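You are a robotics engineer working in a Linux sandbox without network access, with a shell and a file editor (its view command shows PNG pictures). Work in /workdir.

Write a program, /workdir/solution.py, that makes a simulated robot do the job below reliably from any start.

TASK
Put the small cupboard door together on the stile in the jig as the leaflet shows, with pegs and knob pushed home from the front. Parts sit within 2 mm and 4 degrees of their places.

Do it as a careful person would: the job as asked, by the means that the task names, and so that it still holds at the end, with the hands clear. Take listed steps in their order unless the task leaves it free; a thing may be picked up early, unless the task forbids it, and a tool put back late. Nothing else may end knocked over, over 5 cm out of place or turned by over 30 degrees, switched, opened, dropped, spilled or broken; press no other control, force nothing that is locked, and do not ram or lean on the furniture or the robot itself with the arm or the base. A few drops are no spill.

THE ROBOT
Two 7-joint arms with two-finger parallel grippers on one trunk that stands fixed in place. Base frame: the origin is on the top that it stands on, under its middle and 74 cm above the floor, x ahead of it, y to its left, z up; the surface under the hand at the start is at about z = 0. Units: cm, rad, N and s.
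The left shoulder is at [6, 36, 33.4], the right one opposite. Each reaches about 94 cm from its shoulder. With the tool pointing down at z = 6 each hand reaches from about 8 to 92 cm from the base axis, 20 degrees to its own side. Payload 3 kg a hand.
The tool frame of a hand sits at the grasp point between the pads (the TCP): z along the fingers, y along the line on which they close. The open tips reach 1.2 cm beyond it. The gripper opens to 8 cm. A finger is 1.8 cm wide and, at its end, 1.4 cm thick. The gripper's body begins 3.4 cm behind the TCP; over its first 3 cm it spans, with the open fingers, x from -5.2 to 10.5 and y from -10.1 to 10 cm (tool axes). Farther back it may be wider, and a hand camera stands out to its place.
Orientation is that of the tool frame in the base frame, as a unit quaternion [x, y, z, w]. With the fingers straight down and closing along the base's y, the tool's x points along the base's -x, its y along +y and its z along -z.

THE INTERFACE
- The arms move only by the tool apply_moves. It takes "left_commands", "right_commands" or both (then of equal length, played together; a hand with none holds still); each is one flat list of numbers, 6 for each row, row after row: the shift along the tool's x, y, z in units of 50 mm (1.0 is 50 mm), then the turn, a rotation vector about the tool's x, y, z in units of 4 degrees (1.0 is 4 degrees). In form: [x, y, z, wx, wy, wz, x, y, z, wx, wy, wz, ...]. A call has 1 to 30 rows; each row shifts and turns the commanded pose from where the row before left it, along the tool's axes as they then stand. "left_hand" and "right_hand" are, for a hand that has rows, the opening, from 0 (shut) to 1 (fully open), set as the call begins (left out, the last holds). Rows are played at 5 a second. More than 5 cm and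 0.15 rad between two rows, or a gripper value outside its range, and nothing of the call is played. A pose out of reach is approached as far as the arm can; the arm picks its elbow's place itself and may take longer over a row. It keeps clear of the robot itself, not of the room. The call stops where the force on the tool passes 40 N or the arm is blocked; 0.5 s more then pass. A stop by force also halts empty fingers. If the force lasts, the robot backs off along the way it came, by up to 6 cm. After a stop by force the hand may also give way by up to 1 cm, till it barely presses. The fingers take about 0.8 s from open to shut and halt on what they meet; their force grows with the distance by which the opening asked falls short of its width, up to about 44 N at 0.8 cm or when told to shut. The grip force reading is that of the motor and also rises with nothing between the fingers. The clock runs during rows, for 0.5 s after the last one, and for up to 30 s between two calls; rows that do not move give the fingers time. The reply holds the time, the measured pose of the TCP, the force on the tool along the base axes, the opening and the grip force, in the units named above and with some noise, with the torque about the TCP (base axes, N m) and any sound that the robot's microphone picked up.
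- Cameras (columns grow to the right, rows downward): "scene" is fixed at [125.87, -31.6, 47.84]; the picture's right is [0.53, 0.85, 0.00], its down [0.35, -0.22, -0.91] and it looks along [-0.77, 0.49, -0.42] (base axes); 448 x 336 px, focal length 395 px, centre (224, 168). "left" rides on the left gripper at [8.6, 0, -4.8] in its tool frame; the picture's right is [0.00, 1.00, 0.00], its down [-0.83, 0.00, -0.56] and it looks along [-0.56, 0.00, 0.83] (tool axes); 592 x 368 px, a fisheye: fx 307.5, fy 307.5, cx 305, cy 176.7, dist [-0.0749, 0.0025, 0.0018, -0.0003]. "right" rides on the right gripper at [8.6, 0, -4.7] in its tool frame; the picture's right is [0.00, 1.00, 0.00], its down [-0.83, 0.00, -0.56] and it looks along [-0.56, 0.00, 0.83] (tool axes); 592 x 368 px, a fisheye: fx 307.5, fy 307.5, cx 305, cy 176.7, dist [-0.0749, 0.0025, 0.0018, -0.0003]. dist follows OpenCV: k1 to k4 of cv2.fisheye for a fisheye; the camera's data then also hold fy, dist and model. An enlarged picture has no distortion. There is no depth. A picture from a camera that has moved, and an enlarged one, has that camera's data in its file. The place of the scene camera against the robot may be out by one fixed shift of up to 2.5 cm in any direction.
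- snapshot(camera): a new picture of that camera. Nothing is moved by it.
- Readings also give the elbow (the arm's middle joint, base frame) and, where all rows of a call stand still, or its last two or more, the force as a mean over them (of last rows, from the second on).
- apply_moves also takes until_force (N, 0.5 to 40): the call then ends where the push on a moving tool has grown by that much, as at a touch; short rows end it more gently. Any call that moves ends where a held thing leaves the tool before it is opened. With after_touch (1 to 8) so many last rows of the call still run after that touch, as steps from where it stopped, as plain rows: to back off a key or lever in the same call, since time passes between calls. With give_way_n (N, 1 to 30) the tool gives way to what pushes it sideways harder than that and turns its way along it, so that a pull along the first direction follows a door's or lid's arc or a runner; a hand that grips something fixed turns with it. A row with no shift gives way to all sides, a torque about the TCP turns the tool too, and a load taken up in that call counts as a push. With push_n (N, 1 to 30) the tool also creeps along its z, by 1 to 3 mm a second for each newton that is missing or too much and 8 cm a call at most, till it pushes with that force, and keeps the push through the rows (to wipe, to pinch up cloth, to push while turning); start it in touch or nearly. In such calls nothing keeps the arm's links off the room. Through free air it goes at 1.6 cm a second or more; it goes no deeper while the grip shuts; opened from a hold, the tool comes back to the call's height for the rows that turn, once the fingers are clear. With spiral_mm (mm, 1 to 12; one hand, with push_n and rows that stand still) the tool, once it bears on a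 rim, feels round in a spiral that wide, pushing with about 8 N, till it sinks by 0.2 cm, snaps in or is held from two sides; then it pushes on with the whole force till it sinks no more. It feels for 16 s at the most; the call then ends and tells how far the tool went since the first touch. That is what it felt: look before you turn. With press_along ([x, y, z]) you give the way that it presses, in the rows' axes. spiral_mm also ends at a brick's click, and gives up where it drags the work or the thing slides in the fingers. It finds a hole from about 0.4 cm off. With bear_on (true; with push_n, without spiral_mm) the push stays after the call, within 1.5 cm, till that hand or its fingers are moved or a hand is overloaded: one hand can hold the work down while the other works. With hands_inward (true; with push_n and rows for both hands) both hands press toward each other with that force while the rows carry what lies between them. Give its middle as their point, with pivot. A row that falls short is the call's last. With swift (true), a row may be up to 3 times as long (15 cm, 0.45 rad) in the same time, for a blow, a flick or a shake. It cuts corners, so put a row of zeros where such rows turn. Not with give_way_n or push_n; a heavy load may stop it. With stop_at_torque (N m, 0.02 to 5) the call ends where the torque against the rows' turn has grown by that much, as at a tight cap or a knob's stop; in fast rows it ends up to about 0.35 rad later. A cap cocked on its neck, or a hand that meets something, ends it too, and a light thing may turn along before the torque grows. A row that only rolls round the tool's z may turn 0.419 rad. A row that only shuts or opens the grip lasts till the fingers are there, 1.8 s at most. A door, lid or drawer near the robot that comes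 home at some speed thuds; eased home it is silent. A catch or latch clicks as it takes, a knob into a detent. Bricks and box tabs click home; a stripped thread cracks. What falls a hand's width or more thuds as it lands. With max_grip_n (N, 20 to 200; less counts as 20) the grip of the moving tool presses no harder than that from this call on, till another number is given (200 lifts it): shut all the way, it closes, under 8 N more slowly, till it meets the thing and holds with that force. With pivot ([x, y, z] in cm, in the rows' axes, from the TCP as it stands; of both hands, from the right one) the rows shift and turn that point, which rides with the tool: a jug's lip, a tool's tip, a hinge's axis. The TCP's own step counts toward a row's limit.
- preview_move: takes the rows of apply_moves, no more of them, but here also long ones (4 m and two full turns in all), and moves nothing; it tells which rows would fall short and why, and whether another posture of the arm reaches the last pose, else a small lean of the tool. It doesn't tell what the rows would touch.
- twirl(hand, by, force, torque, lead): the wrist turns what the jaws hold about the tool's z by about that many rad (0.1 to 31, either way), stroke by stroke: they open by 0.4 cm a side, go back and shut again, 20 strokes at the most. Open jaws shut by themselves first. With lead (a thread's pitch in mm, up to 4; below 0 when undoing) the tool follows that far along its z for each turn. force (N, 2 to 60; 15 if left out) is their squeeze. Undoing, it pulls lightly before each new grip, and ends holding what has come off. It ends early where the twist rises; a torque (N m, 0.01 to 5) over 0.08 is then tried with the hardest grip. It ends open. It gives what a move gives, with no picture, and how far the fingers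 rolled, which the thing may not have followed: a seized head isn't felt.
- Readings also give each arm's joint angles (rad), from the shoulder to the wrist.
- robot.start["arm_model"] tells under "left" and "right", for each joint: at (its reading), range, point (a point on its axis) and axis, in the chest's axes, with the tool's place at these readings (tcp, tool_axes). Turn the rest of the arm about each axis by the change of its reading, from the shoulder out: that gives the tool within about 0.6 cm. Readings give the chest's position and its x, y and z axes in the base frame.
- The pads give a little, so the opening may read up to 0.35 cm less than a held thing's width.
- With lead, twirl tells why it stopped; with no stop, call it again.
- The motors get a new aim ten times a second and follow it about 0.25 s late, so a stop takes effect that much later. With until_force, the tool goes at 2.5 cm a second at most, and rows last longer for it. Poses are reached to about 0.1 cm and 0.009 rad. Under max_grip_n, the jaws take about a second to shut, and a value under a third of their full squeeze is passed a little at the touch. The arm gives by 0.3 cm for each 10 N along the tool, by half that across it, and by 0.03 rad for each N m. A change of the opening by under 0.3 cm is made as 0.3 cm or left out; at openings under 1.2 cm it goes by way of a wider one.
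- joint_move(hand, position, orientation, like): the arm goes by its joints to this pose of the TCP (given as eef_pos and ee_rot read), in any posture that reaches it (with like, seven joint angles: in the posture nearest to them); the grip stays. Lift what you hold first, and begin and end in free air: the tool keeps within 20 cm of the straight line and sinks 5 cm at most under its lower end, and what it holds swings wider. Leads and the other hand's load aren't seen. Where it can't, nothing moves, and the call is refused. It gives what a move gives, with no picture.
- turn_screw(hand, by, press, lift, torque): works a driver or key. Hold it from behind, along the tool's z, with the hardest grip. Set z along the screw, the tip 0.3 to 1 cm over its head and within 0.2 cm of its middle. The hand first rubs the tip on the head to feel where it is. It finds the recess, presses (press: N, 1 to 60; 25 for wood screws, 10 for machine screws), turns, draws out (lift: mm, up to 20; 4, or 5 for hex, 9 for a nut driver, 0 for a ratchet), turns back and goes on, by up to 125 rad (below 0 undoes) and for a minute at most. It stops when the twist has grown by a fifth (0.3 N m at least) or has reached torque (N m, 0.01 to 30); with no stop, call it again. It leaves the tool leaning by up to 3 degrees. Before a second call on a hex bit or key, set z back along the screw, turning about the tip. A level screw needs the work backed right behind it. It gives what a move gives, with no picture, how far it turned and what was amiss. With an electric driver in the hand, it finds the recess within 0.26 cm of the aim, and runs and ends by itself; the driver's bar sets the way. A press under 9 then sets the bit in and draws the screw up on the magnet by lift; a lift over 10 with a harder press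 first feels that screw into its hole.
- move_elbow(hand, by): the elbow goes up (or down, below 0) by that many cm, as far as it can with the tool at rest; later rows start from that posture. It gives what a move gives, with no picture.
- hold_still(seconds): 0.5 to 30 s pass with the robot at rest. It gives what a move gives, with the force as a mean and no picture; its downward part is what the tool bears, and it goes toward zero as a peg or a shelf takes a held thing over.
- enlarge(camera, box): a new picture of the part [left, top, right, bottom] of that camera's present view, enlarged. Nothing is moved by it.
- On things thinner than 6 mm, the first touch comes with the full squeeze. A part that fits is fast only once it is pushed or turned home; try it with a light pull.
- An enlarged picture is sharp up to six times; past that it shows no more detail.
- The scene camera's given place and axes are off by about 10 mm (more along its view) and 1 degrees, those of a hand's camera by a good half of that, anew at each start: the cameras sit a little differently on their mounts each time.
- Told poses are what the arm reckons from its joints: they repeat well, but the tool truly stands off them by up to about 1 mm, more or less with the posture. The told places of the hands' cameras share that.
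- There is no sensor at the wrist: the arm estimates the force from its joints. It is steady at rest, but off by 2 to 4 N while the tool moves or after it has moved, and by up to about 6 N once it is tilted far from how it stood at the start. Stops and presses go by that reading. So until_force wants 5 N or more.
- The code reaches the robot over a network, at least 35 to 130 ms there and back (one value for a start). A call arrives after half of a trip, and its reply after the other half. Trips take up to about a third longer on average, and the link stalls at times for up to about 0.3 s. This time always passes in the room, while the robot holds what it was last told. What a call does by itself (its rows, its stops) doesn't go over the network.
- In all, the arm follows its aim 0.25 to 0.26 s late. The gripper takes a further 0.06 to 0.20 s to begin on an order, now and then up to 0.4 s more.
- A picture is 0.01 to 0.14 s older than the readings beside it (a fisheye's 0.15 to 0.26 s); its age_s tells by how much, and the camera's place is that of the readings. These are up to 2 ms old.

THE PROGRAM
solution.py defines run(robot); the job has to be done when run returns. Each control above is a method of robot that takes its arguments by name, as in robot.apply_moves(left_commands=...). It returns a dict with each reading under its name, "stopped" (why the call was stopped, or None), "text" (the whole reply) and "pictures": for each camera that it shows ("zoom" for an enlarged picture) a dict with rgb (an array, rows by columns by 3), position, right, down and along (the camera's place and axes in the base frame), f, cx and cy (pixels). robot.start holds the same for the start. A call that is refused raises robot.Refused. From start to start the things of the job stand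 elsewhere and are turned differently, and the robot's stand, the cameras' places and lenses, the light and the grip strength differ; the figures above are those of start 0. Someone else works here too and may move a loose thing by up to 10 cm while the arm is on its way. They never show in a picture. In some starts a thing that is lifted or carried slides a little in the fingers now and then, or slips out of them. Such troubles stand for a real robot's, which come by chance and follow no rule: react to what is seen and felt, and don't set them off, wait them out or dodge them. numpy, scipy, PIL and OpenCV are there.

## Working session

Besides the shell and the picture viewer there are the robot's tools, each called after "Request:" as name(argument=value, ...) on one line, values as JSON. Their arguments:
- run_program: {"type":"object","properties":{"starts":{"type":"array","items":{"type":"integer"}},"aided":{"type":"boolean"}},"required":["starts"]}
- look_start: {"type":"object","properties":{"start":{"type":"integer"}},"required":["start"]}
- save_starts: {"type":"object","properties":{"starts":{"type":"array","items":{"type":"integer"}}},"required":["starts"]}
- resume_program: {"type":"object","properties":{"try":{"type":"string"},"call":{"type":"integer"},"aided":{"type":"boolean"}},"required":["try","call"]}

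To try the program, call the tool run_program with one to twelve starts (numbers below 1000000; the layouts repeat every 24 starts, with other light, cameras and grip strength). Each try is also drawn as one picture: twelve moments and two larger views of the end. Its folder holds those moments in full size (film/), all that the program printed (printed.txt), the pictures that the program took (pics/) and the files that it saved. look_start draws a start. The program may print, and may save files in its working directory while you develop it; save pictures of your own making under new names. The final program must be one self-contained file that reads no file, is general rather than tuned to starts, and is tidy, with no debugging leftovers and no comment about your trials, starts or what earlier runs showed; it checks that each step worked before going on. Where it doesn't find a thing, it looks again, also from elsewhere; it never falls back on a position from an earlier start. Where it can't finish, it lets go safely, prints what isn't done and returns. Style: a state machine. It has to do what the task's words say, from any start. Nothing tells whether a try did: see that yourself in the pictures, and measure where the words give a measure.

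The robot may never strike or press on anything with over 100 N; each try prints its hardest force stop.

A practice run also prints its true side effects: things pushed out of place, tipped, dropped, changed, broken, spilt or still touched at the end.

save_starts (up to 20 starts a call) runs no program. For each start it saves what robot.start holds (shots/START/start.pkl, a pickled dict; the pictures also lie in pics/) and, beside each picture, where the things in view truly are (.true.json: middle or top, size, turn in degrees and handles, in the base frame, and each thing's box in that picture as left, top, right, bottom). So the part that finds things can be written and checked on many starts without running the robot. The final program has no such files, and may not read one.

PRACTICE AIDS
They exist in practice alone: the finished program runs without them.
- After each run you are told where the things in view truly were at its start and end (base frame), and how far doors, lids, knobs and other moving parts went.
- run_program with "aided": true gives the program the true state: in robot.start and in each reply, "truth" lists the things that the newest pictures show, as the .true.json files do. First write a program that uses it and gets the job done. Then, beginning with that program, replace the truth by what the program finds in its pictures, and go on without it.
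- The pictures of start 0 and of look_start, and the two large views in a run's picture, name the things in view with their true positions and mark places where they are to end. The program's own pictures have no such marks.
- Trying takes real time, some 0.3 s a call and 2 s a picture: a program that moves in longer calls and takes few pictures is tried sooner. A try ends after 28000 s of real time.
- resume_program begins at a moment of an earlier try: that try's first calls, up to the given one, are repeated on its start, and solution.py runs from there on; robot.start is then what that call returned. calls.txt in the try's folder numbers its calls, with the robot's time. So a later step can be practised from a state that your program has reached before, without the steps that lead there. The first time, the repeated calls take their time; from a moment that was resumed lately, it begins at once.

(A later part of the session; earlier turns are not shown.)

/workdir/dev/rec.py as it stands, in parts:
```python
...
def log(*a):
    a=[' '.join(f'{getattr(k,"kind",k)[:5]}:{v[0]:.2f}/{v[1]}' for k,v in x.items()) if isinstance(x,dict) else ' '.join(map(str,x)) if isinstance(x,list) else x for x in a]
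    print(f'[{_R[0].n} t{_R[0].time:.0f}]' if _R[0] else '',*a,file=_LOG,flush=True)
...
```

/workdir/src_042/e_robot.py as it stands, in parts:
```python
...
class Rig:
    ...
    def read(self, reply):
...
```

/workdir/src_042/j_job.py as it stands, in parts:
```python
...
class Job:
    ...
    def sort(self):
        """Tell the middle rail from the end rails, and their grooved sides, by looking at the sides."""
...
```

```bash
cd /workdir && cat src/i_bench.py
```

```text
# ----------------------------------------------------------------------------
# The bench: what the pictures have shown of the things on the table
# ----------------------------------------------------------------------------
# Pairs of an eye and what it looks at, in the board frame.
SURVEY = {"right": [((-25, 2, 42), (-22, 2, 2)), ((-44, 8, 33), (-22, -2, 2)), ((-16, 26, 44), (-14, 8, 2)),
                    ((-8, 8, 44), (-2, 28, 12))],
          "left": [((2, -6, 42), (-12, 0, 2)), ((-22, -32, 30), (-22, -8, 3)), ((-2, 14, 40), (-14, 8, 2)),
                   ((16, -28, 32), (12, -4, 3))]}

# How far a fit may move each kind of thing: three shifts and three turns.
HAND_MOUNT = [0.6, 0.6, 1.0, 0.012, 0.012, 0.012]
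SCENE_MOUNT = [1.5, 1.5, 2.5, 0.02, 0.02, 0.02]
FREE = [1, 1, 1, 0.03, 0.03, 0.03]
STEADY = [0.04, 0.04, 0.04, 0.001, 0.001, 0.001]
SWAY = [0.05, 0.05, 0.05, 0.001, 0.001, 0.001]
NEARBY = [0.15, 0.15, 0.15, 0.004, 0.004, 0.004]
ON_BOARD = [0.05, 0.05, 0.02, 0.003, 0.003, 0.003]
IN_JOINT = [0.03, 0.03, 0.02, 0.012, 0.012, 0.012]
LOOSE = [0.3, 0.3, 0.2, 0.04, 0.04, 0.06]
IN_HAND = [0.3, 0.05, 0.3, 0.01, 0.06, 0.01]
ASKEW = [0.3, 0.3, 0.3, 0.1, 0.1, 0.1]


class Lost:
    """A part that has to be looked for, near a point or anywhere."""

    def __init__(self, kind, near):
        self.kind, self.near = kind, near


def directions(headings, heights):
    return np.array([[math.cos(a) * math.cos(e), math.sin(a) * math.cos(e), math.sin(e)]
                     for a, e in grid(headings, heights) * DEG])


def around(body, margin=1.0):
    """The corners of a box round the body."""
    ends = body.shape.edges[:, :2].reshape(-1, 3)
    return carry(body.pose, grid(*np.transpose([ends.min(axis=0) - margin, ends.max(axis=0) + margin])))


class Bench:
    """The board, the door and the loose parts, and the ways to look at them.

    The board is fitted anew wherever a hand works, which takes up that arm's own error there;
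    home is its pose from the survey, kept up with the scene camera.
    """

    def __init__(self, rig):
        self.rig, self.rng = rig, rig.rng
        self.board, self.home = Body("board", BOARD, np.eye(4)), None
        self.hinge, self.hinge_home = Body("hinge stile", HINGE_STILE, HINGE_AT, self.board), HINGE_AT
        self.leaflet = Body("leaflet", LEAFLET, np.eye(4))
        self.steps = door_steps(self.hinge)
        self.slots = [slot for step in self.steps for slot in step]
        self.bodies = rig.bodies = [self.board, self.hinge]
        self.bodies += [Part(kind, place, self.board) for kind, places in RACKS.items() for place in places]
        self.lost = [Lost("rail", None) for _ in JOINTS]
        self.views, self.found = [], False
        self.watched, self.clearness = None, 0     # the scene camera's own error, and how well it shows the board

    def loose(self, *kinds):
        return [b for b in self.bodies if isinstance(b, Part) and b.base is self.board and b.kind in (kinds or Part.KINDS)]

    def others(self, body):
        return boxes_of([b for b in self.bodies if b is not body])

    def reset(self):
        """Put board and door back at home."""
        self.board.pose, self.hinge.place = self.home, self.hinge_home
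        for slot in self.slots:
            if slot.done:
                slot.part.place = slot.nearest(slot.part.place)

    def track(self):
        """Follow the board, which may creep on the table, with the scene camera. Tells whether it is still found."""
        self.reset()
        view = self.rig.picture(None, carry(self.home, grid((-36, 30), (-18, 18), (0, 8))))
        slack = {self.board: [0.5, 0.5, 0.001, 0.0001, 0.0001, 0.02], self.hinge: None}
        share, _ = fit([view], slack, self.bodies, reach=(0.8, 0.4, 0.2, 0.1))[self.board]
        if self.watched is None:
            self.watched, self.clearness = inv(self.home) @ self.board.pose, share
        now = self.board.pose @ inv(self.watched)
        log("track", round(share, 2), round(self.clearness, 2), untwist(inv(self.home) @ now)[[0, 1, 5]])  # DBG
        if share < self.clearness - 0.18:
            self.found = False
        elif share > 0.55 and np.dot(apart(self.home, now), (1, 20)) > 0.1:
            self.home = now
        self.reset()
        return self.found

    def lose(self, part, near):
        if part.slot:
            part.slot.part, part.slot.done, part.slot.presses = None, False, 0
        self.bodies.remove(part)
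        self.lost.append(Lost(part.kind, near))

    # -- the whole table -----------------------------------------------------
    def tour(self, stations, span):
        """Pictures from the stations, taken from above all that may stand on the table, and of the span."""
        rig, views = self.rig, []
        rig.unseen = Boxes.span((-45, 38), both(24), (0, 16)).at(self.board.pose)
        if self.leaflet not in self.bodies:
            rig.unseen += Boxes.span(both(35), (17, 55), (0, 27)).at(self.board.pose)
        for arm in rig.arms:
            if arm.middle[2] < 30:
                rig.park(arm)
        for arm in rig.arms[::-1]:
            own = []
            for eye, target in stations[arm.name]:
                offsets = np.vstack([np.zeros(3), 6 * np.eye(3), -6 * np.eye(3)[:2], 8 * self.rng.normal(size=(3, 3))])
                q, cost = rig.viewpoint(arm, carry(self.board.pose, target), carry(self.board.pose, eye + offsets),
                                        0.15 * norm(offsets, axis=1), own)
                if np.isfinite(cost):
                    rig.travel(arm, q)
                    own.append(rig.picture(arm, carry(arm.pose @ CAMERA_MOUNT, grid((-7.2, 7.2), (-7.8, 5.5), [10]))))
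            rig.park(arm)
            views += own
        rig.unseen = Boxes()
        return views + [rig.picture(None, carry(self.board.pose, points)) for points in span]

    def mounts(self, views, sway):
        """The slack of the views and of their lenses."""
        return {**{view.lens: SCENE_MOUNT if view.lens is self.rig.scene_lens else HAND_MOUNT for view in views},
                **dict.fromkeys(views, sway)}

    def aim_scene_lens(self, views, marks):
        """Fit the scene camera to the marks from several starts. Gives the share of their edges that match."""
        lens, trials = self.rig.scene_lens, []
        starts = [twist((0, 0, 0, *step, 0)) for step in sorted(0.015 * grid(range(-3, 4), range(-3, 4)), key=norm)]
        for lens.fix, rough in [(lens.fix, ()), (starts[0], (2, 1))] + [(start, (1,)) for start in starts]:
            shares = fit(views, {**dict.fromkeys(marks), **self.mounts(views, None)}, rough=rough,
                         reach=(0.8, 0.5, 0.3, 0.2, 0.1), count=150)
            trials.append((overall(shares.values()), lens.fix))
            if trials[-1][0] > 0.78:
                break
        share, lens.fix = max(trials, key=lambda trial: trial[0])
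        log("scene", [round(t[0], 2) for t in trials])  # DBG
        return share

    def survey(self):
        """Find the board, how the cameras sit, the leaflet and the lost parts. Tells whether the board was found."""
        rig = self.rig
        if self.home is None:
            cameras = {"left": rig.left, "right": rig.right, "scene": None}
            self.board.pose, _ = find_board([rig.view_of(p, cameras[name]) for name, p in rig.cameras.items()], self.rng)
        views = self.views = self.tour(SURVEY, [grid((-42, end), (-22, 24), (0, 10)) for end in (36, 2)])
        self.board.pose, _ = find_board(views, self.rng, self.board.pose)
        marks = [self.hinge] + self.loose("stile", "panel") + [s.part for s in self.slots if s.part and not s.is_pin]
        slack = {self.board: [3, 3, 0.05, 0.001, 0.001, 0.1], **dict.fromkeys(marks)}
        near, far = views[:-2], views[-2:]
        fit(near, {**slack, **self.mounts(near, None)}, rough=(3, 2, 1.2), reach=(), count=200)
        fit(near, {**slack, **self.mounts(near, FREE)}, rough=(1.5, 1, 0.6), reach=(0.8, 0.5, 0.3, 0.2), count=200)
        clear = self.aim_scene_lens(far, [self.board] + marks)
        slack.update(dict.fromkeys(marks, ON_BOARD))
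        shares = fit(views, {**slack, **self.mounts(views, STEADY)}, reach=(0.15, 0.1), count=200)
        log([untwist(l.fix) for l in (rig.left.lens, rig.right.lens, rig.scene_lens)], [round(norm(v.sway[:3, 3]), 2) for v in views])  # DBG
        log("board", shares)  # DBG
        self.home, self.hinge_home, self.watched = self.board.pose, self.hinge.place, None
        self.leaflet.pose, _ = find_leaflet(views, self.board, self.rng)
        if self.leaflet not in self.bodies:
            self.bodies.append(self.leaflet)
        fit(views, {self.leaflet: [1, 1, 0.01, 0.001, 0.001, 0.05]}, self.bodies, reach=(0.8, 0.4, 0.2))
        self.found = min(shares[self.board][0], shares[self.hinge][0], clear) > 0.62
        if self.found:
            for slot in self.slots:
                slot.done = slot.done and (slot.is_pin or shares[slot.part][0] > 0.55)
            self.identify(views)
        else:
            rig.left.lens.fix = rig.right.lens.fix = np.eye(4)
        return self.found

    def calibrate(self):
        """Refine the cameras' mounts, the board and the parts with all pictures since the survey."""
        slack = {self.board: [0.3, 0.3, 0.05, 0.001, 0.001, 0.01], self.hinge: ON_BOARD}
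        slack.update(dict.fromkeys(self.loose("rail", "stile", "panel"), [0.2, 0.2, 0.2, 0.03, 0.03, 0.03]))
        fit(self.views, {**slack, **self.mounts(self.views, STEADY)}, self.bodies, reach=(0.4, 0.2, 0.1, 0.06), count=150)
        self.home, self.hinge_home, self.views, self.watched = self.board.pose, self.hinge.place, [], None

    def identify(self, views):
        """Give up the loose parts that the views don't show in their places, and find the lost ones."""
        for part in self.loose():
            before = part.place
            share, count = fit(views, {part: LOOSE}, self.bodies, reach=(0.5, 0.25, 0.12), count=100)[part]
            if count > 30 and share < 0.5:
                log("missing", part.kind, round(share, 2), count)  # DBG
                self.lose(part, carry(self.board.pose, before[:3, 3]))
            elif count < 100 or part.kind != "rail":
                part.place = before
        for lost in sorted(self.lost, key=lambda lost: list(Part.KINDS).index(lost.kind)):
            region = (self.board.middle, 60) if lost.near is None else (lost.near, 20)
            found = find_part(lost.kind, Part.KINDS[lost.kind][0], views, self.board, self.bodies, self.rng, *region)
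            if found is not None:
                part = Part(lost.kind, inv(self.board.pose) @ found, self.board)
                part.place = rolled(part.place, Z) if part.is_pin else part.place
                self.bodies.append(part)
                self.lost.remove(lost)
                log("found", lost.kind, untwist(self.bodies[-1].place))  # DBG

    def search(self, near):
        """Look for the lost parts from all round a point."""
        spot = np.append(carry(inv(self.board.pose), near)[:2], 2.0)
        turned = self.rng.uniform(0, 60)
        ring = [spot + 32 * way for way in directions(turned + np.arange(0, 360, 72), [58])] + [spot + 32 * Z]
        ring.sort(key=lambda eye: carry(self.board.pose, eye)[1])
        stations = {"right": [(eye, spot) for eye in ring[:3]], "left": [(eye, spot) for eye in ring[3:]]}
        views = self.tour(stations, [spot + CORNERS * [16, 16, 6]])
        fit(views, {self.board: None, self.hinge: None, **dict.fromkeys(views, NEARBY)}, self.bodies, reach=(0.3, 0.15))
        keep(views[:3], self.bodies, "search")  # DBG
        self.identify(views)

    # -- one thing from near by ----------------------------------------------
    def visit(self, arms, target, eyes, costs, move, count):
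        """Move the camera that does it most easily to one of the eyes, which come best first. Gives its arm, or None.

        So many of the first eyes are tried, and some of the others. An eye with no way to it rules out its like.
        """
        for _ in range(3):
            some = [*range(len(eyes))[:count], *range(len(eyes))[count::1 + len(eyes) // (4 * count)]]
            choices = [(*self.rig.viewpoint(arm, target, eyes[some], costs[some]), arm) for arm in arms if some]
            q, cost, arm = min(choices, key=lambda choice: choice[1], default=(None, np.inf, None))
            if not np.isfinite(cost):
                break
            with contextlib.suppress(NoWay):
                move(arm, q)
                return arm
            log("no way to an eye")  # DBG
            others = norm(eyes - (arm.chain.forward(q)[0] @ CAMERA_MOUNT)[:3, 3], axis=1) > 10
            eyes, costs = eyes[others], costs[others]
        return None

    def look_at(self, target, eyes, costs):
        """Bring either hand's camera to one of the eyes. Gives its arm, or None."""
        order = np.argsort(costs)
        return self.visit(self.rig.arms, target, eyes[order], costs[order], self.rig.bring, 6)

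    def look(self, arm, points, helper=None):
        """Enlarged pictures of the points by the arm's camera, the scene camera and the helper's camera."""
        others = [None, helper] if helper else [None]
        return [self.rig.picture(arm, points)] + [self.rig.picture(a, points).ride(self.board, self.home) for a in others]

    def post_helper(self, arm, slot, tools):
        """Bring the other hand's camera to see the slot from another side, clear of the arm at these poses.

        Gives that hand, or None.
        """
        rig, helper, target = self.rig, self.rig.other(arm), slot.mouth - 0.8 * slot.way
        postures, _ = arm.chain.solve(np.array(tools), [arm.q] * len(tools), 12)
        swept = [(HAND + fingers(arm.gap + 0.9)).at(tool) + arm.limbs(q) for tool, q in zip(tools, postures)]
        screens = self.others(arm.load) + swept[0]
        marks = np.vstack([slot.mouth + slot.corners @ self.hinge.pose[:3, :3].T - back * slot.way for back in (0.3, 0.9, 1.6)])
        sights = unit(target - np.array([(tools[0] @ CAMERA_MOUNT)[:3, 3], rig.cameras["scene"]["position"]]))
        ways = directions(range(0, 360, 15), (5, 12, 22, 35, 50))
        eyes = np.vstack([target + far * ways for far in (*(slot.viewing * np.array([1.1, 1.5, 1.9])), 37, 44)])
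        ways = unit(eyes - target)
        hidden = np.array([screens.hide(eye, marks).mean() for eye in eyes])
        costs = (3 * (ways @ slot.way) ** 2 + (ways @ sights.T) ** 2 @ [2, 1] + 4 * hidden
                 + 0.06 * norm(eyes - target, axis=1) + self.rng.uniform(0, 0.4, len(eyes)))
        order = [k for k in np.argsort(costs) if hidden[k] < 0.4 and screens.distances(eyes[k:k + 1]).min() > 5]
        rig.unseen = sum(swept, Boxes()).grown(1.0)
        posted = self.visit([helper], target, eyes[order], costs[order], rig.travel, 10)
        rig.unseen = Boxes()
        log("helper", carry(inv(self.hinge.pose), (helper.pose @ CAMERA_MOUNT)[:3, 3]) - carry(inv(self.hinge.pose), target)) if posted else log("no helper", len(order))  # DBG
        return posted

    def read_side(self, rail, side):
        """Look for a groove in one of a rail's narrow sides. Tells whether the rail is still there."""
        screens, scored = self.others(rail), []
        for eye in np.vstack([rail.middle + far * directions(range(0, 360, 20), (22, 33, 44, 55, 75)) for far in (22, 34)]):
            if side * (eye - rail.middle) @ rail.pose[:3, 0] > 0.4 * norm(eye - rail.middle):
                seen, square = side_in_sight(rail, side, eye, screens)
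                if seen.sum() >= 8:
                    scored.append((3 * (1 - square) + 1.5 * (1 - seen.mean()) + 0.02 * norm(eye - rail.middle), eye))
        arm = self.look_at(rail.middle, np.array([s[1] for s in scored]), np.array([s[0] for s in scored]))
        if arm is None:
            return True
        view = self.rig.picture(arm, around(rail))
        there = seek([view], rail, shift(*rail.middle), [1.2, 1.2, 0.2, 0.03, 0.03, 0.15], LOOSE, self.bodies, self.rng) > 0.6
        keep([view], self.bodies, "side")  # DBG
        if there:
            rail.grooves[int(side > 0)] += groove_evidence(view, rail, side, screens)
            self.views += [view] if self.views else []
        return there

    def fit_door(self, views, focus, reach, extra=None):
        """Fit board and door, and the extra bodies with their slack, as they stand round the focus."""
        slack = {self.board: (focus, NEARBY), self.hinge: ON_BOARD, **{view: SWAY for view in views if view.base}}
        for slot in self.slots:
            if slot.done and not slot.is_pin:
                slot.part.place = slot.nearest(slot.part.place)
                slack[slot.part] = (self.hinge.pose @ shift(slot.place[0, 3]), IN_JOINT)
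        return fit(views, {**slack, **(extra or {})}, self.bodies, reach=reach)

    def locate(self, view, focus, door):
        """Fit the board to one hand camera's view, from several starts across it."""
        trials = []
        for step in sorted(0.22 * grid((0, -1, 1), (0, -1, 1)), key=norm):
            self.board.pose = moved(self.home, view.pose[:3, :2] @ step)
            shares = fit([view], {self.board: (focus, NEARBY), **dict.fromkeys(door)}, self.bodies,
                         reach=(0.2, 0.1, 0.06), count=120)
            drift = norm(carry(self.board.pose @ inv(self.home), focus[:3, 3]) - focus[:3, 3])
            trials.append((overall(shares.values()) - 0.2 * drift, self.board.pose))
            if trials[-1][0] > 0.85:
                break
        self.board.pose = max(trials, key=lambda trial: trial[0])[1]
        self.note = f"{trials[0][0]:.2f}>{max(t[0] for t in trials):.2f} {carry(inv(self.home) @ self.board.pose @ inv(self.home), focus[:3, 3]) - carry(inv(self.home), focus[:3, 3])}"  # DBG

    def align(self, views, focus):
        """Fit board and door afresh, and tie the other cameras' views to them. Gives the share that matches."""
        self.reset()
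        door = [self.hinge] + [slot.part for slot in self.slots if slot.done and not slot.is_pin]
        fit(views[1:2], {self.board: None, **dict.fromkeys(door), views[1]: NEARBY}, self.bodies,
            reach=(0.3, 0.15, 0.1), count=150)
        note = ""  # DBG
        for view in views[2:]:
            self.locate(view.ride(None, None), focus, door)
            view.ride(self.board, self.board.pose)
            note = "helper " + self.note  # DBG
        self.locate(views[0], focus, door)
        share = overall(self.fit_door(views, focus, (0.16, 0.08)).values())
        log("  align", round(share, 2), self.note, note)  # DBG
        return share

    def refit(self, part, arm, far=1.2, angle=0.15):
        """Look at a loose part and fit it anew, so far from where it was. Tells whether it is there."""
        views, before = self.look(arm, around(part, far + 1)), part.place
        self.align(views, shift(*part.middle))
        share = seek(views, part, shift(*part.middle), [far, far, 0.2, 0.03, 0.03, angle], LOOSE, self.bodies, self.rng)
        if share > 0.5:
            share = self.fit_door(views, shift(*part.middle), (0.15, 0.1, 0.06), {part: LOOSE})[part][0]
        keep(views, self.bodies, "refit")  # DBG
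        if share < 0.6:
            part.place = before
        return share >= 0.6

    def measure(self, arm, views, focus, earlier=()):
        """Fit the held part and the door together; earlier views count for the part unless it has slid since.

        Gives the shares of the part's and the door's edges that match.
        """
        part, slack = arm.load, IN_HAND if arm.hold.sure else ASKEW
        for view, before in zip(views[1:], earlier[1:]):
            view.home, view.sway = before.home, before.sway
        if not earlier:
            self.align(views, focus)
        if not earlier or fit(views, {part: None}, self.bodies, reach=(0.1,))[part][0] < 0.65:
            for view in earlier:
                view.stale = part
            seek(views, part, arm.pose, np.array(slack) * [4, 2, 4, 4, 6, 1], slack, self.bodies, self.rng)
        shares = self.fit_door([*views, *earlier], focus, (0.16, 0.08, 0.05), {part: (arm.pose, slack)})
        held, _ = shares.pop(part)
        log("measure", part.kind, round(held, 2), "door", round(overall(shares.values()), 2), "hand", untwist(part.place @ arm.hold.tool), len(earlier))  # DBG
        keep(views, self.bodies, "measure")  # DBG
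        return held, overall(shares.values())

    def see_held(self, arm, cameras):
        """Fit the part that the arm holds in the air to pictures by these cameras. Tells whether it shows."""
        part = arm.load
        views = [self.rig.picture(camera, around(part, 2.0)) for camera in cameras]
        share = seek(views, part, arm.pose, [1.2, 0.2, 1.0, 0.1, 0.4, 0.1], ASKEW, self.bodies, self.rng)
        keep(views, self.bodies, "held")  # DBG
        return share > 0.5

    def standing_out(self, slot, views):
        """How far the slot's part stands out of its place; None where the views don't show it there."""
        part, done, trials = slot.part, slot.done, []
        slot.done = False
        if self.align(views, slot.pose) < 0.45:
            raise Trouble("the door does not show clearly")
        place, way = slot.nearest(part.pose, slot.pose), slot.way
        for out in (0, 0.25, 0.5, 0.8, 1.1, 1.5, 1.9, 2.3):
            part.pose, droop = moved(place, -out * way), slot.is_pin * min(out, 1.0)
            slack = (frame(way, X + Y + Z, slot.mouth), [0.03, 0.03, 0.2, 0.01 + 0.06 * droop, 0.01 + 0.06 * droop, 0.01])
            share, count = fit(views, {part: slack}, self.bodies, reach=(0.2 + 0.2 * droop, 0.12, 0.06), count=200)[part]
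            trials.append((share * min(1, count / 30), part.place))
        share, part.place = max(trials, key=lambda trial: trial[0])
        slot.done = done
        out = max((place[:3, 3] - carry(part.pose, p) + place[:3, :3] @ p) @ way for p in slot.corners)
        log("out", slot.name, round(out, 3), [round(t[0], 2) for t in trials])  # DBG
        keep(views, self.bodies, "verify")  # DBG
        return out if share > 0.5 else None

    def inspect(self, slot):
        """How far the slot's part stands out, seen from near by across its way in."""
        part, place = slot.part, slot.pose
        target = place[:3, 3] - (0.6 if slot.is_pin else 0) * slot.way
        ways = directions(range(180, 361, 15), (5, 20, 35, 50, 65, 80)) @ self.hinge.pose[:3, :3].T
        slant = np.abs(ways @ slot.way) if slot.is_pin else 1 - ways @ -self.hinge.pose[:3, 1]
        good = (slant > 0.15) & (slant < 0.6) if slot.is_pin else slant < 0.3
        eyes = np.vstack([target + far * slot.viewing * ways[good] for far in (1, 1.4)])
        costs = np.tile(3 * slant[good], 2) + 0.04 * norm(eyes - target, axis=1)
        free = [not self.others(part).grown(-0.1).hide(eye, target[None] - 0.7 * self.hinge.pose[:3, 1])[0] for eye in eyes]
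        arm = self.look_at(target, eyes[free], costs[free])
        if arm is None:
            raise Trouble(f"no camera gets a view of the {slot.name}")
        return self.standing_out(slot, self.look(arm, around(part, 2.0)))

    def review(self):
        """The slots whose parts do not show in their places in a picture of the whole door."""
        middle = self.hinge.pose @ shift(z=6.1)
        ways = directions(range(240, 301, 15), (35, 45, 55)) @ self.hinge.pose[:3, :3].T
        arm = self.look_at(middle[:3, 3], middle[:3, 3] + 28 * ways, 2 * np.abs(ways @ middle[:3, 0]))
        if arm is None:
            raise Trouble("no camera gets a view of the door")
        views = self.look(arm, carry(middle, CORNERS * [14, 4, 9]))
        self.align(views, middle)
        shares = fit(views[:1], {slot.part: IN_JOINT for slot in self.slots}, self.bodies, reach=(0.12, 0.08))
        log("review", shares)  # DBG
        keep(views, self.bodies, "review")  # DBG
        return [slot for slot in self.slots if shares[slot.part][0] < 0.5 and shares[slot.part][1] > 20]
```

```bash
cd /workdir && cat dev/outs.py; echo ------; cat dev/t72.py; echo -----; cat dev/ed.py; ls runs | tail -30
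```

```text
import sys,pickle,glob,numpy as np,re,os
for d in sys.argv[1:]:
    if 'together' not in open(d+'/printed.txt').read(): continue
    f=open(d+'/rec.pkl','rb'); last=None
    while True:
        try: n,kw,r=pickle.load(f)
        except EOFError: break
        if not isinstance(r,str) and r.get('truth') and sum('peg' in t['name'] for t in r['truth'])==4 and sum('rail' in t['name'] for t in r['truth'])==3: last=r['truth']
    if not last: continue
    P=np.array([t['centre'][:2] for t in last if re.search('rail|panel|stile',t['name'])]); m=P.mean(0)
    v=np.linalg.svd(P-m)[2][1]; v*=np.sign(v[0])
    pins=sorted([(t['centre'][2]>10,'knob' in t['name'],round(float((np.array(t['centre'][:2])-m)@v-(1.25 if 'knob' in t['name'] else .65)),2)) for t in last if 'walnut' in t['name']])
    log=open(d+'/log.txt').read()
    print(os.path.basename(d),[p[2] for p in pins],'| seen',re.findall(r'out (?:peg|knob) (\S+)',log), '| F',[ (a,round(float(b))) for a,b in re.findall(r'pushed ([23]0) left \S+ \[\s*\S+\s+(-1?[0-9]{1,2}\.\d+)',log) if abs(float(b))>6])
------
import pickle,sys,re,glob,os
import numpy as np
c,s=np.cos(np.radians(135)),np.sin(np.radians(135)); R=np.array([[c,s,0],[-s,c,0],[0,0,1]])
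for d in sys.argv[1:]:
    log=open(d+'/log.txt').read()
    pins=[(int(a),float(w)) for a,w in re.findall(r'\[(\d+) t\d+\] pinched \S+ \S+ (\S+)',log)]
    f=open(d+'/rec.pkl','rb'); n=-1; B=None; state={}; hist={}
    while True:
        try: nm,kw,r=pickle.load(f)
        except EOFError: break
        n+=1
        if not isinstance(r,str) and r.get('truth'):
            for t in r['truth']:
                if t['name']=='door board' and B is None: B=np.array(t['centre'][:2]+[0])
            if B is None: continue
            for t in r['truth']:
                p=R@(np.array(t['centre'])-B)
                if t['name']=='knob stile': state['s']=p[1]
                if t['name']=='walnut peg' and abs(p[1]-4.3)<0.6 and abs(abs(p[0])-10)<0.4: state[('U' if p[2]>10 else 'L')+('-' if p[0]<0 else '+')]=p[1]
        hist[n]=dict(state)
    out=[]
    for k,w in pins:
        if w<4: continue
        a,b=hist[k-2],hist[k+2]
        out.append('stile %.2f>%.2f '%(a['s'],b['s'])+' '.join('%s %.2f>%.2f'%(q,(a['s'] if q[0]=='U' else 5)-.65-a[q],(b['s'] if q[0]=='U' else 5)-.65-b[q]) for q in ('U-','U+','L-','L+') if q in a))
    print(os.path.basename(d),out[:1])
-----
def sub(p,*pairs):
    p='/workdir/'+p; s=open(p).read()
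    for a,b in zip(pairs[::2],pairs[1::2]):
        assert s.count(a)==1,(p,a,s.count(a)); s=s.replace(a,b)
    open(p,'w').write(s)
038_start94
038_start95
038_start96
038_start97
039_start1008
039_start1009
039_start1010
039_start1011
039_start1012
039_start1013
039_start1014
039_start1015
039_start1016
039_start1017
039_start1018
039_start1019
040_start1009
041_start91
042_start1020
042_start1021
042_start1022
042_start1023
042_start1024
042_start1025
042_start1026
042_start1027
042_start1028
042_start1029
042_start1030
042_start1031
```

```bash
cd /workdir && export OMP_NUM_THREADS=1 && python3 dev/outs.py runs/039_* runs/042_* | cut -c1-200
```

```text
039_start1008 [-0.03, 0.05, 0.04, 0.05, 0.05] | seen ['stile', '0.004', '0.006', '0.025', '0.029', '0.056'] | F []
039_start1009 [0.01, 0.08, 0.01, 0.08, -0.02] | seen ['stile', '0.009', '0.006', '0.011', '0.036', '0.032'] | F []
039_start1010 [0.06, 0.13, 0.06, 0.06, 0.02] | seen ['stile', '0.008', '0.011', '0.015', '0.007', '0.007'] | F []
039_start1011 [0.04, 0.1, -0.03, 0.03, 0.03] | seen ['stile', '0.032', '0.005', '0.012', '0.001', '0.034'] | F []
039_start1012 [0.05, 0.09, 0.12, 0.16, -0.0] | seen ['stile', '0.009', '0.015', '0.008', '-0.0', '0.013'] | F []
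039_start1013 [0.04, 0.08, 0.01, 0.04, 0.06] | seen ['stile', '0.026', '0.022', '0.022', '0.003', '0.04'] | F []
039_start1014 [0.03, 0.04, 0.04, 0.1, 0.03] | seen ['stile', '0.039', '0.017', '0.028', '0.014', '0.036'] | F []
039_start1015 [0.03, 0.03, 0.03, 0.1, 0.07] | seen ['stile', '0.02', '0.021', '0.013', '0.038', '0.041'] | F []
039_start1016 [0.04, 0.1, 0.03, 0.04, 0.03] | seen ['stile', '0.012', '0.009', '0.006', '0.0', '0.037'] | F []
039_start1017 [0.06, 0.06, -0.01, 0.06, 0.02] | seen ['stile', '0.001', '-0.004', '0.007', '-0.003', '0.019'] | F []
039_start1018 [-0.01, 0.05, 0.06, 0.19, 0.06] | seen ['stile', '0.008', '0.021', '0.014', '0.012', '0.06'] | F []
039_start1019 [0.04, 0.1, 0.04, 0.1, 0.11] | seen ['stile', '0.006', '0.02', '0.011', '0.004', '0.029'] | F []
042_start1020 [0.06, 0.06, -0.01, -0.01, 0.02] | seen ['stile', '0.035', '0.018', '0.016', '0.036', '0.034'] | F []
042_start1021 [0.06, 0.06, 0.06, 0.06, 0.02] | seen ['stile', '0.044', '0.012', '0.017', '0.012', '0.04'] | F []
042_start1022 [0.03, 0.03, 0.03, 0.03, 0.07] | seen ['stile', '0.025', '0.065', '0.019', '0.004', '0.033'] | F []
042_start1023 [0.07, 0.14, 0.07, 0.07, 0.03] | seen ['stile', '0.033', '0.025', '0.012', '0.022', '0.032'] | F []
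042_start1024 [0.07, 0.07, 0.07, 0.07, 0.11] | seen ['stile', '0.026', '0.024', '0.021', '0.029', '0.048'] | F []
042_start1025 [0.02, 0.05, 0.05, 0.09, -0.0] | seen ['stile', '0.024', '0.018', '0.002', '0.007', '0.04'] | F []
042_start1026 [-0.0, 0.02, -0.0, 0.02, 0.05] | seen ['stile', '0.029', '0.018', '0.041', '0.005', '0.028'] | F []
042_start1027 [0.01, 0.04, -0.03, 0.01, -0.01] | seen ['stile', '0.029', '0.035', '0.015', '-0.002', '0.028'] | F []
042_start1028 [0.03, 0.03, -0.04, 0.03, -0.0] | seen ['stile', '0.017', '0.015', '0.018', '0.016', '0.014'] | F []
042_start1029 [-0.06, 0.1, -0.06, 0.1, 0.02] | seen ['stile', '0.036', '0.063', '0.012', '0.034', '0.036'] | F []
042_start1030 [-0.02, 0.06, -0.02, 0.21, 0.06] | seen ['stile', '0.008', '0.013', '0.016', '0.025', '0.036', '0.174', '0.018'] | F []
042_start1031 [-0.01, 0.06, 0.06, 0.06, 0.09] | seen ['stile', '0.015', '0.02', '0.014', '0.005', '0.003'] | F []
```

```bash
cd /workdir && cat src/e_robot.py
```

```text
# ----------------------------------------------------------------------------
# The arms: clearance, paths, moves and pictures
# ----------------------------------------------------------------------------
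class Trouble(Exception):
    """A step did not work."""


class NoWay(Trouble):
    """An arm cannot get to where it should."""


class Knock(Trouble):
    """An arm met something in what should have been free air."""


class Arm(Body):
    """One arm. As a body it is its tool frame, on which a held part rides."""

    def __init__(self, name, model, chest):
        super().__init__(name, None, np.eye(4))
        self.name, self.chain = name, Chain(model, chest)
        self.lens = Lens()
        self.q, self.gap, self.squeeze = self.chain.at, 8.0, 0.0
        self.aim = None                       # the pose last commanded, from which rows go on
        self.load, self.hold = None, None     # the part in the hand, and how it was taken
        shoulder, _, upper, elbow, wrist, _, flange = self.chain.points
        bend, side, back = self.chain.axes[3], self.chain.axes[5], -self.chain.tool[:3, 2]
        fore = self.chain.axes[4] * np.sign(self.chain.axes[4] @ (wrist - elbow))
        balls = [(1, shoulder + s * (upper - shoulder), 6.3) for s in (0.45, 0.7, 0.95)]
        balls += [(2, elbow + s * bend, 5.8) for s in (-6, 0, 6)]
        balls += [(4, wrist - s * fore + t * side, r) for s, t, r in
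                  ((35, 0, 5.8), (29, 0, 5.8), (23, 0, 5.6), (18, 5, 4.6), (12, 8, 4), (6, 9, 4), (0, 8, 5.2))]
        balls += [(5, wrist + s * side, 5.2) for s in (-1, 3)]
        balls += [(5, flange + s * back, 4.8) for s in (7.5, 11, 14.5)]
        self.ball_links, self.ball_points, self.ball_radii = (np.array(c) for c in zip(*balls))
        self.column = Boxes.span(both(8, shoulder[0]), both(8, shoulder[1]), (0, shoulder[2] + 6))
        self.column += Boxes.span((shoulder[0] - 16, shoulder[0] + 9), both(10, shoulder[1]), (0, 14))

    def balls(self, links):
        m = links[:, self.ball_links]
        return np.einsum("nkab,kb->nka", m[..., :3, :3], self.ball_points) + m[..., :3, 3]

    def limbs(self, q=None, swell=0.9):
        """Boxes round the links."""
        links = self.chain.links(self.q if q is None else q)
        poses = links[0, self.ball_links].copy()
        poses[:, :3, 3] = self.balls(links)[0]
        return Boxes(poses, swell * self.ball_radii[:, None] * np.ones(3))

    @property
    def boxes(self):
        return (HAND + fingers(self.gap)).at(self.pose) + self.limbs()


class Rig:
    """The robot, and the bodies that it has to keep clear of."""

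    def __init__(self, robot):
        self.robot, self.rng = robot, np.random.default_rng(1)
        start = robot.start
        chest = pose(np.array(start["chest axes"]).T, start["chest position"])
        self.arms = self.left, self.right = [Arm(n, start["arm_model"][n], chest) for n in ("left", "right")]
        self.scene_lens = Lens()
        self.cameras = start["pictures"]
        self.room = (Boxes.span((-40, 140), both(120), (-20, 0)) + Boxes.span((-20, 5.5), both(5), (0, 110))
                     + Boxes.span((-40, 6), both(26), (0, 15)) + self.left.column + self.right.column)
        self.bodies, self.unseen = [], Boxes()
        self.read(start)
        for arm in self.arms:
            arm.aim = arm.pose

    def other(self, arm):
        return self.right if arm is self.left else self.left

    def read(self, reply):
        for arm in self.arms:
            if arm.name + "_eef_pos" in reply:
                arm.pose = pose(Rotation.from_quat(reply[arm.name + "_ee_rot"]).as_matrix(),
                                reply[arm.name + "_eef_pos"])
                arm.q = np.array(reply[arm.name + "_joint angles"])
                arm.gap, arm.squeeze = reply[arm.name + "_finger_gap"], reply[arm.name + "_gripper_force"]
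                arm.force = np.array(reply[arm.name + "_wrist_force"])  # DBG
        return reply

    # -- clearance -----------------------------------------------------------
    def all_but(self, body):
        """The room and all that stands in it, but for the body and what rides on it."""
        return self.room + self.unseen + boxes_of([b for b in self.bodies if body not in b.lineage()])

    def obstacles(self, arm):
        return self.all_but(arm) + self.other(arm).boxes.grown(1.0)

    def shell(self, arm, gap=None):
        """The hand with what it holds, in the tool frame."""
        boxes = HAND + fingers(arm.gap if gap is None else gap)
        return boxes + arm.load.shape.boxes.at(arm.load.place) if arm.load else boxes

    def clearances(self, arm, q, shell, obstacles):
        """How far hand and links stay from each obstacle, and lastly from each other, in each posture.

        The links count as 1.5 cm thicker.
        """
        links = arm.chain.links(q)
        tools, balls = links[:, 6] @ arm.chain.tool, arm.balls(links)
        gaps = obstacles.distances(balls[:, 2:].reshape(-1, 3)).reshape(len(obstacles), len(links), -1)
        gaps = np.minimum((gaps - arm.ball_radii[2:]).min(axis=2).T - 1.5, shell.gap_table(tools, obstacles))
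        own = np.einsum("nba,nkb->nka", tools[:, :3, :3], balls[:, :11] - tools[:, None, :3, 3])
        own = (shell + HAND).distances(own.reshape(-1, 3)).min(axis=0).reshape(len(links), -1) - arm.ball_radii[:11]
        return np.column_stack([gaps, own.min(axis=1) - 0.5])

    def clearance(self, arm, q, shell, obstacles):
        return self.clearances(arm, q, shell, obstacles).min(axis=1)

    def postures(self, arm, goals, tries=8):
        """Postures for each goal, (goals, tries, 7), and how awkward each is (inf where it falls short)."""
        goals = np.reshape(goals, (-1, 4, 4))
        chain = arm.chain
        seeds = np.tile(chain.at, (len(goals), tries, 1))
        way = goals[:, :3, 3] - 15 * goals[:, :3, 2] - chain.points[0]
        seeds[..., 0] = chain.axes[0, 2] * np.arctan2(way[:, 1], way[:, 0])[:, None]
        seeds[..., 1:6] = 0.5, 0, 1.8, 0, 1.2
        seeds[..., 6] = np.resize([0.8, -2.4, -0.8], tries)
        seeds[:, 4:, :6] += self.rng.normal(size=seeds[:, 4:, :6].shape) * [0.3, 0.2, 0.4, 0.2, 1.0, 0.4]
        seeds[:, 3] = arm.q
        q, ok = chain.solve(np.repeat(goals, tries, axis=0), seeds, 36, 0.08)
        cost = (4 * np.maximum(0.45 - chain.room(q), 0) + 0.8 * np.abs(q[:, 2]) + 0.2 * np.abs(q[:, 4])
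                + 3 * np.maximum(0.85 - q[:, 3], 0) + 2 * np.maximum(0.35 - q[:, 5], 0))
        ok &= (chain.room(q) > 0.12) & (q[:, 3] > 0.6)
        return q.reshape(len(goals), tries, 7), np.where(ok, cost, np.inf).reshape(len(goals), tries)

    def reachable(self, arm, goals, shell, obstacles, margin, tries=8):
        """For each goal the best posture that is clear, and its awkwardness."""
        q, cost = self.postures(arm, goals, tries)
        ok = np.isfinite(cost)
        if ok.any():
            cost[ok] = np.where(self.clearance(arm, q[ok], shell, obstacles) > margin, cost[ok], np.inf)
        best = (cost + 0.1 * norm(q - arm.q, axis=2)).argmin(axis=1)
        rows = np.arange(len(q))
        return q[rows, best], cost[rows, best]

    # -- moves ---------------------------------------------------------------
    def leg_is_clear(self, arm, a, b, shell, obstacles, margins, most):
        """Tells whether a move is clear, be it straight in the joints or straight in space.

        The room that it needs grows from the margins at its ends up to the most.
        """
        share = np.linspace(0, 1, 4 + int(np.abs(b - a) @ [30, 30, 20, 20, 10, 10, 5]))
        q = a + share[:, None] * (b - a)
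        tools = arm.chain.forward(q)
        path = tools[:, :3, 3]
        way = unit(path[-1] - path[0])
        along = np.clip((path - path[0]) @ way, 0, norm(path[-1] - path[0]))
        if (norm(path - path[0] - along[:, None] * way, axis=1).max() > 17
                or path[:, 2].min() < min(path[0, 2], path[-1, 2]) - 4):
            return False
        away = norm(path - path[[0, -1], None], axis=2)[..., None]
        need = np.maximum(margins[:, None] + 0.1 * away, np.minimum(margins[:, None] + 0.4 * (away - 4), 0))
        need = np.minimum(need.min(axis=0), most)
        straight = tools[0] @ twist(np.outer(share, np.append(np.zeros(3), rotvec(inv(tools[0]) @ tools[-1]))))
        straight[:, :3, 3] = path[0] + np.outer(share, path[-1] - path[0])
        return all((self.clearances(arm, q[part], shell, obstacles) > need[part]).all()
                   and (shell.gap_table(straight[part], obstacles) > need[part, :-1]).all()
                   for part in (slice(2, None, 5), slice(None)))

    def route(self, arm, goal, barred):
        """Postures that lead to the goal posture in clear joint moves."""
        shell, obstacles = self.shell(arm), self.obstacles(arm)
        nodes = np.array([arm.q, goal])
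        for count, most in ((0, 2.9), (20, 2.9), (30, 2.0), (40, 1.5), (60, 1.0)):
            if count:
                ends = arm.chain.forward(nodes[:2])
                shares = np.concatenate([[0, 1, 0, 1, 0, 1, 0.5, 0.5], self.rng.uniform(0, 1, count)])
                seeds = arm.q + shares[:, None] * (goal - arm.q)
                aims = arm.chain.forward(seeds)
                aims[:, :3, 3] = ends[0, :3, 3] + shares[:, None] * (ends[1, :3, 3] - ends[0, :3, 3])
                aims[:2] = ends @ shift(z=-4 - 0.1 * count)
                aims[2:8, 2, 3] += 6, 6, 16, 16, 8, 20
                aims[8:, :3, 3] += self.rng.normal(size=(count, 3)) * [7, 7, 0]
                aims[8:, 2, 3] = self.rng.uniform(22, 48, count)
                extra = arm.chain.solve(aims, seeds, 12)[0]
                extra = extra[(self.clearance(arm, extra, shell, obstacles) > 1.5) & (arm.chain.room(extra) > 0.1)]
                nodes = np.vstack([nodes, extra])
            margins = self.clearances(arm, nodes, shell, obstacles) - 0.25
            margins = np.minimum(margins, np.clip(margins.min(axis=1, keepdims=True), 0.1, most / 2))
            costs = norm(nodes[:, None] - nodes[None], axis=2) + 1.0
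            for a, b in barred:
                costs[np.ix_(norm(nodes - a, axis=1) < 0.1, norm(nodes - b, axis=1) < 0.1)] = np.inf
            clear = set()
            for _ in range(60):
                _, before = dijkstra(costs, indices=0, return_predecessors=True)
                if before[1] < 0:
                    break
                path = [1]
                while path[0]:
                    path.insert(0, before[path[0]])
                for a, b in zip(path, path[1:]):
                    if (a, b) not in clear and not self.leg_is_clear(arm, nodes[a], nodes[b], shell, obstacles,
                                                                     margins[[a, b]], most):
                        costs[a, b] = np.inf
                        break
                    clear.add((a, b))
                else:
                    return nodes[path[1:]]
        raise NoWay(f"no clear way for the {arm.name} arm")

    def travel(self, arm, goal):
        """Go through free air to the goal posture. A short leg that the joints refuse is felt along in a line."""
        barred = []
        for _ in range(10):
            for q in self.route(arm, goal, barred):
                aim = arm.chain.forward(q)[0]
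                try:
                    reply = self.read(self.robot.joint_move(
                        hand=arm.name, position=aim[:3, 3].tolist(), like=q.tolist(),
                        orientation=Rotation.from_matrix(aim[:3, :3]).as_quat().tolist()))
                except self.robot.Refused:
                    if np.dot(apart(arm.pose, aim), (1, 15)) > 18:
                        barred.append((arm.q, q))
                        break
                    reply = self.play(arm, self.rows(arm.aim, aim, 1.0), until_force=12)
                arm.aim = aim
                if reply["stopped"] or apart(arm.pose, aim)[0] > 1:
                    arm.aim = arm.pose
                    raise Knock(f"the {arm.name} arm was stopped on its way: {reply['stopped']}")
            else:
                self.read(self.robot.hold_still(seconds=0.7))
                return
        raise NoWay(f"the {arm.name} arm refuses every way")

    def go(self, arm, goal, margin=0.5):
        q, cost = self.reachable(arm, goal, self.shell(arm), self.obstacles(arm), margin, 24)
        if not np.isfinite(cost[0]):
            raise NoWay(f"out of the {arm.name} arm's reach")
        self.travel(arm, q[0])

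    def play(self, arm, rows, **options):
        """Play rows of shifts (cm) and turns (rad); the reply is that of the last call made."""
        rows = np.reshape(rows, (-1, 6))
        for some in np.split(rows, range(30, len(rows), 30)):
            options[arm.name + "_commands"] = (some / ([5.0] * 3 + [4 * DEG] * 3)).ravel().tolist()
            reply = self.read(self.robot.apply_moves(**options))
            start, arm.aim = arm.aim, functools.reduce(np.matmul, twist(some), arm.aim)
            if "row's line" in (reply["stopped"] or ""):
                way = arm.aim[:3, 3] - start[:3, 3]
                arm.aim = between(start, arm.aim, (arm.middle - start[:3, 3]) @ way / max(way @ way, 1e-6))
            elif reply["stopped"] or "push_n" in options:
                arm.aim = arm.pose
            log("aim?", arm.name, untwist(inv(arm.aim) @ arm.pose)) if apart(arm.aim, arm.pose)[0] > 0.15 and "until_force" not in options else None  # DBG
            if reply["stopped"]:
                break
        return reply

    @staticmethod
    def rows(start, goal, step):
        far, angle = apart(start, goal)
        count = max(1, math.ceil(far / step), math.ceil(angle / min(0.1, 0.08 * step)))
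        marks = [between(start, goal, k / count) for k in range(count + 1)]
        return [untwist(inv(a) @ b) for a, b in zip(marks, marks[1:])]

    def glide(self, arm, goal, step=1.5, **options):
        """Move the tool on a straight line, by so many cm a row. Tells whether nothing stopped it."""
        return not self.play(arm, self.rows(arm.aim, goal, step), **options)["stopped"]

    def wriggle(self, arm, way, far=0.0):
        """Circle by a millimetre round a way while going so far along it; this frees a pin that binds in its hole."""
        angles = np.arange(13 + 6 * math.ceil(abs(far))) * 60 * DEG
        steps = np.column_stack([0.1 * np.cos(angles), 0.1 * np.sin(angles), np.linspace(0, far, len(angles))])
        marks = [moved(arm.aim, frame(way, Z, (0, 0, 0))[:3, :3] @ step) for step in (0 * Z, *steps, far * Z)]
        self.play(arm, [untwist(inv(a) @ b) for a, b in zip(marks, marks[1:])])

    def settle(self, arm, goal, step=1.5):
        """Glide through free air, and see that the tool is there."""
        for _ in range(3):
            if not self.glide(arm, goal, step):
                raise Knock(f"the {arm.name} hand met something")
            far, angle = apart(arm.pose, goal)
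            if far < 0.14 and angle < 0.014:
                return
            arm.aim = arm.pose
        if far > 0.4 or angle > 0.04:
            raise Trouble(f"the {arm.name} hand falls short")

    def jaws(self, arm, gap):
        """Set the fingers' opening; a stop halts them, so they are told again."""
        for _ in range(3):
            if not self.play(arm, np.zeros((1, 6)), **{arm.name + "_hand": float(np.clip(gap / 8, 0, 1))})["stopped"]:
                return

    # -- pictures ------------------------------------------------------------
    def view_of(self, picture, arm):
        own = Boxes() if arm is None else (HAND.only([0]) + fingers(arm.gap)).at(arm.pose)
        others = boxes_of([a for a in self.arms if a is not arm])
        return View(picture, arm.lens if arm else self.scene_lens, own.grown(0.12) + others, self.arms)

    def picture(self, arm, points):
        """An enlarged picture of the points by the arm's camera, or by the scene camera for None."""
        name = arm.name if arm else "scene"
        data = self.cameras[name]
        camera = arm.pose @ CAMERA_MOUNT @ arm.lens.fix if arm else View(data, self.scene_lens).pose
        p = carry(inv(camera), points)
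        corners = np.clip(p[:, :2] / np.maximum(p[:, 2:], 0.5), -0.95, 0.95)
        corners = grid(*np.transpose([corners.min(axis=0), corners.max(axis=0)]))
        if arm:
            angle = np.arctan(norm(corners, axis=1))[:, None]
            corners = unit(corners) * angle * (1 + data["dist"][0] * angle ** 2)
        size = np.array(data["rgb"].shape[1::-1])
        pixels = corners * data["f"] + [data["cx"], data["cy"]]
        low, high = np.clip(pixels.min(axis=0), 0, size), np.clip(pixels.max(axis=0), 0, size)
        half = np.clip((high - low) / 2, size / 12, 190)
        middle = np.clip((low + high) / 2, np.minimum(half, size / 2), np.maximum(size - half, size / 2))
        box = np.concatenate([np.maximum(middle - half, 0), np.minimum(middle + half, size)])
        return self.view_of(self.robot.enlarge(camera=name, box=box.round().astype(int).tolist())["pictures"]["zoom"], arm)

    def viewpoint(self, arm, target, eyes, penalties=None, unlike=()):
        """A clear posture from which the arm's camera, at one of the eyes, looks at the target.

        Cameras that are turned as in the views named by unlike count as worse.
        """
        goals, costs = [], []
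        for k, eye in enumerate(eyes):
            aim = frame(target - eye, np.cross(target - eye, [0.6, 0.8, 0.01]), eye)
            for roll in np.arange(10) * math.pi / 5:
                camera = aim @ turn(Z, roll) @ turn(X, -0.08)
                goals.append(camera @ inv(CAMERA_MOUNT))
                costs.append((0 if penalties is None else penalties[k])
                             + sum(max(0, camera[:3, 1] @ v.told[:3, 1]) ** 2 for v in unlike))
        goals, costs = np.array(goals), np.array(costs, float)
        shell, obstacles = self.shell(arm), self.obstacles(arm)
        keep = (goals[:, 2, 2] < 0.2) & (shell.gaps(goals, obstacles) > 2)
        if not keep.any():
            return None, np.inf
        q, cost = self.reachable(arm, goals[keep], shell, obstacles, 1.5, 5)
        cost += costs[keep] + 0.3 * norm(q - arm.q, axis=1)
        return q[cost.argmin()], cost.min()

    def park(self, arm, wide=False):
        """Draw the arm back, high on its own side; if wide, well out to that side."""
        shoulder = arm.chain.points[0]
        goals = [frame(-Z, Y, shoulder * [1, out, 0] + [ahead, 0, 46]) for ahead, out in ((33, 1.35), (20, 1.85))[wide:]]
        if all(apart(arm.pose, goal)[0] > 3 for goal in goals):
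            self.go(arm, goals[0])

    def bring(self, arm, q):
        """Get the other arm out of the way, and go to the posture."""
        other = self.other(arm)
        across = arm.balls(arm.chain.links(q))[0, :, 1] * np.sign(other.chain.points[0, 1])
        self.park(other, wide=bool(across.max() > 22))
        self.travel(arm, q)
```

```bash
cd /workdir && python3 - <<'E'
import re,glob,collections,numpy as np
D=collections.defaultdict(list)
for d in glob.glob('runs/039_*')+glob.glob('runs/042_*')+glob.glob('runs/038_*'):
    for n,v in re.findall(r'\] out ([a-z ]+?) (-?[0-9.]+) \[',open(d+'/log.txt').read()): D[n].append(float(v))
for n,v in D.items(): print(n,len(v),np.percentile(v,[0,50,90]).round(3),np.sort(v)[-8:])
E
```

```text
(no output)
```

```bash
cd /workdir && grep -h " out " runs/042_start1030/log.txt | head -5; python3 - <<'E'
import re,glob,collections,numpy as np
D=collections.defaultdict(list)
for d in glob.glob('runs/039_*')+glob.glob('runs/042_*')+glob.glob('runs/038_*'):
    for n,v in re.findall(r'out ([a-z ]+?) (-?[0-9]+\.[0-9]+)',open(d+'/log.txt').read()): D[n].append(float(v))
for n,v in D.items(): print(n,len(v),np.percentile(v,[0,50,90]).round(3),np.sort(v)[-8:])
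E
```

```text
[111 t212] out middle rail -0.066 0.88 0.84 0.65 0.61 0.57 0.56 0.5 0.45
[149 t271] out end rail -0.016 0.85 0.66 0.54 0.51 0.45 0.49 0.41 0.4
[188 t330] out end rail 0.004 0.88 0.88 0.72 0.68 0.63 0.59 0.54 0.53
[228 t392] out panel -0.057 0.97 0.6 0.49 0.34 0.36 0.27 0.28 0.22
[272 t460] out panel -0.046 0.95 0.73 0.57 0.4 0.35 0.26 0.26 0.36
middle rail 36 [-0.08  -0.032  0.013] [-0.003 -0.     0.002  0.009  0.017  0.022  0.029  0.057]
end rail 71 [-0.051 -0.006  0.013] [0.013 0.013 0.015 0.018 0.02  0.024 0.028 0.038]
panel 70 [-0.074 -0.049 -0.035] [-0.035 -0.035 -0.035 -0.034 -0.033 -0.032 -0.032  0.038]
knob stile 35 [-0.038  0.028  0.044] [0.038 0.039 0.042 0.043 0.044 0.047 0.052 0.068]
peg 143 [-0.004  0.015  0.036] [0.044 0.047 0.049 0.05  0.063 0.065 0.174 0.199]
knob 35 [0.003 0.034 0.046] [0.04  0.04  0.041 0.045 0.047 0.048 0.056 0.06 ]
```

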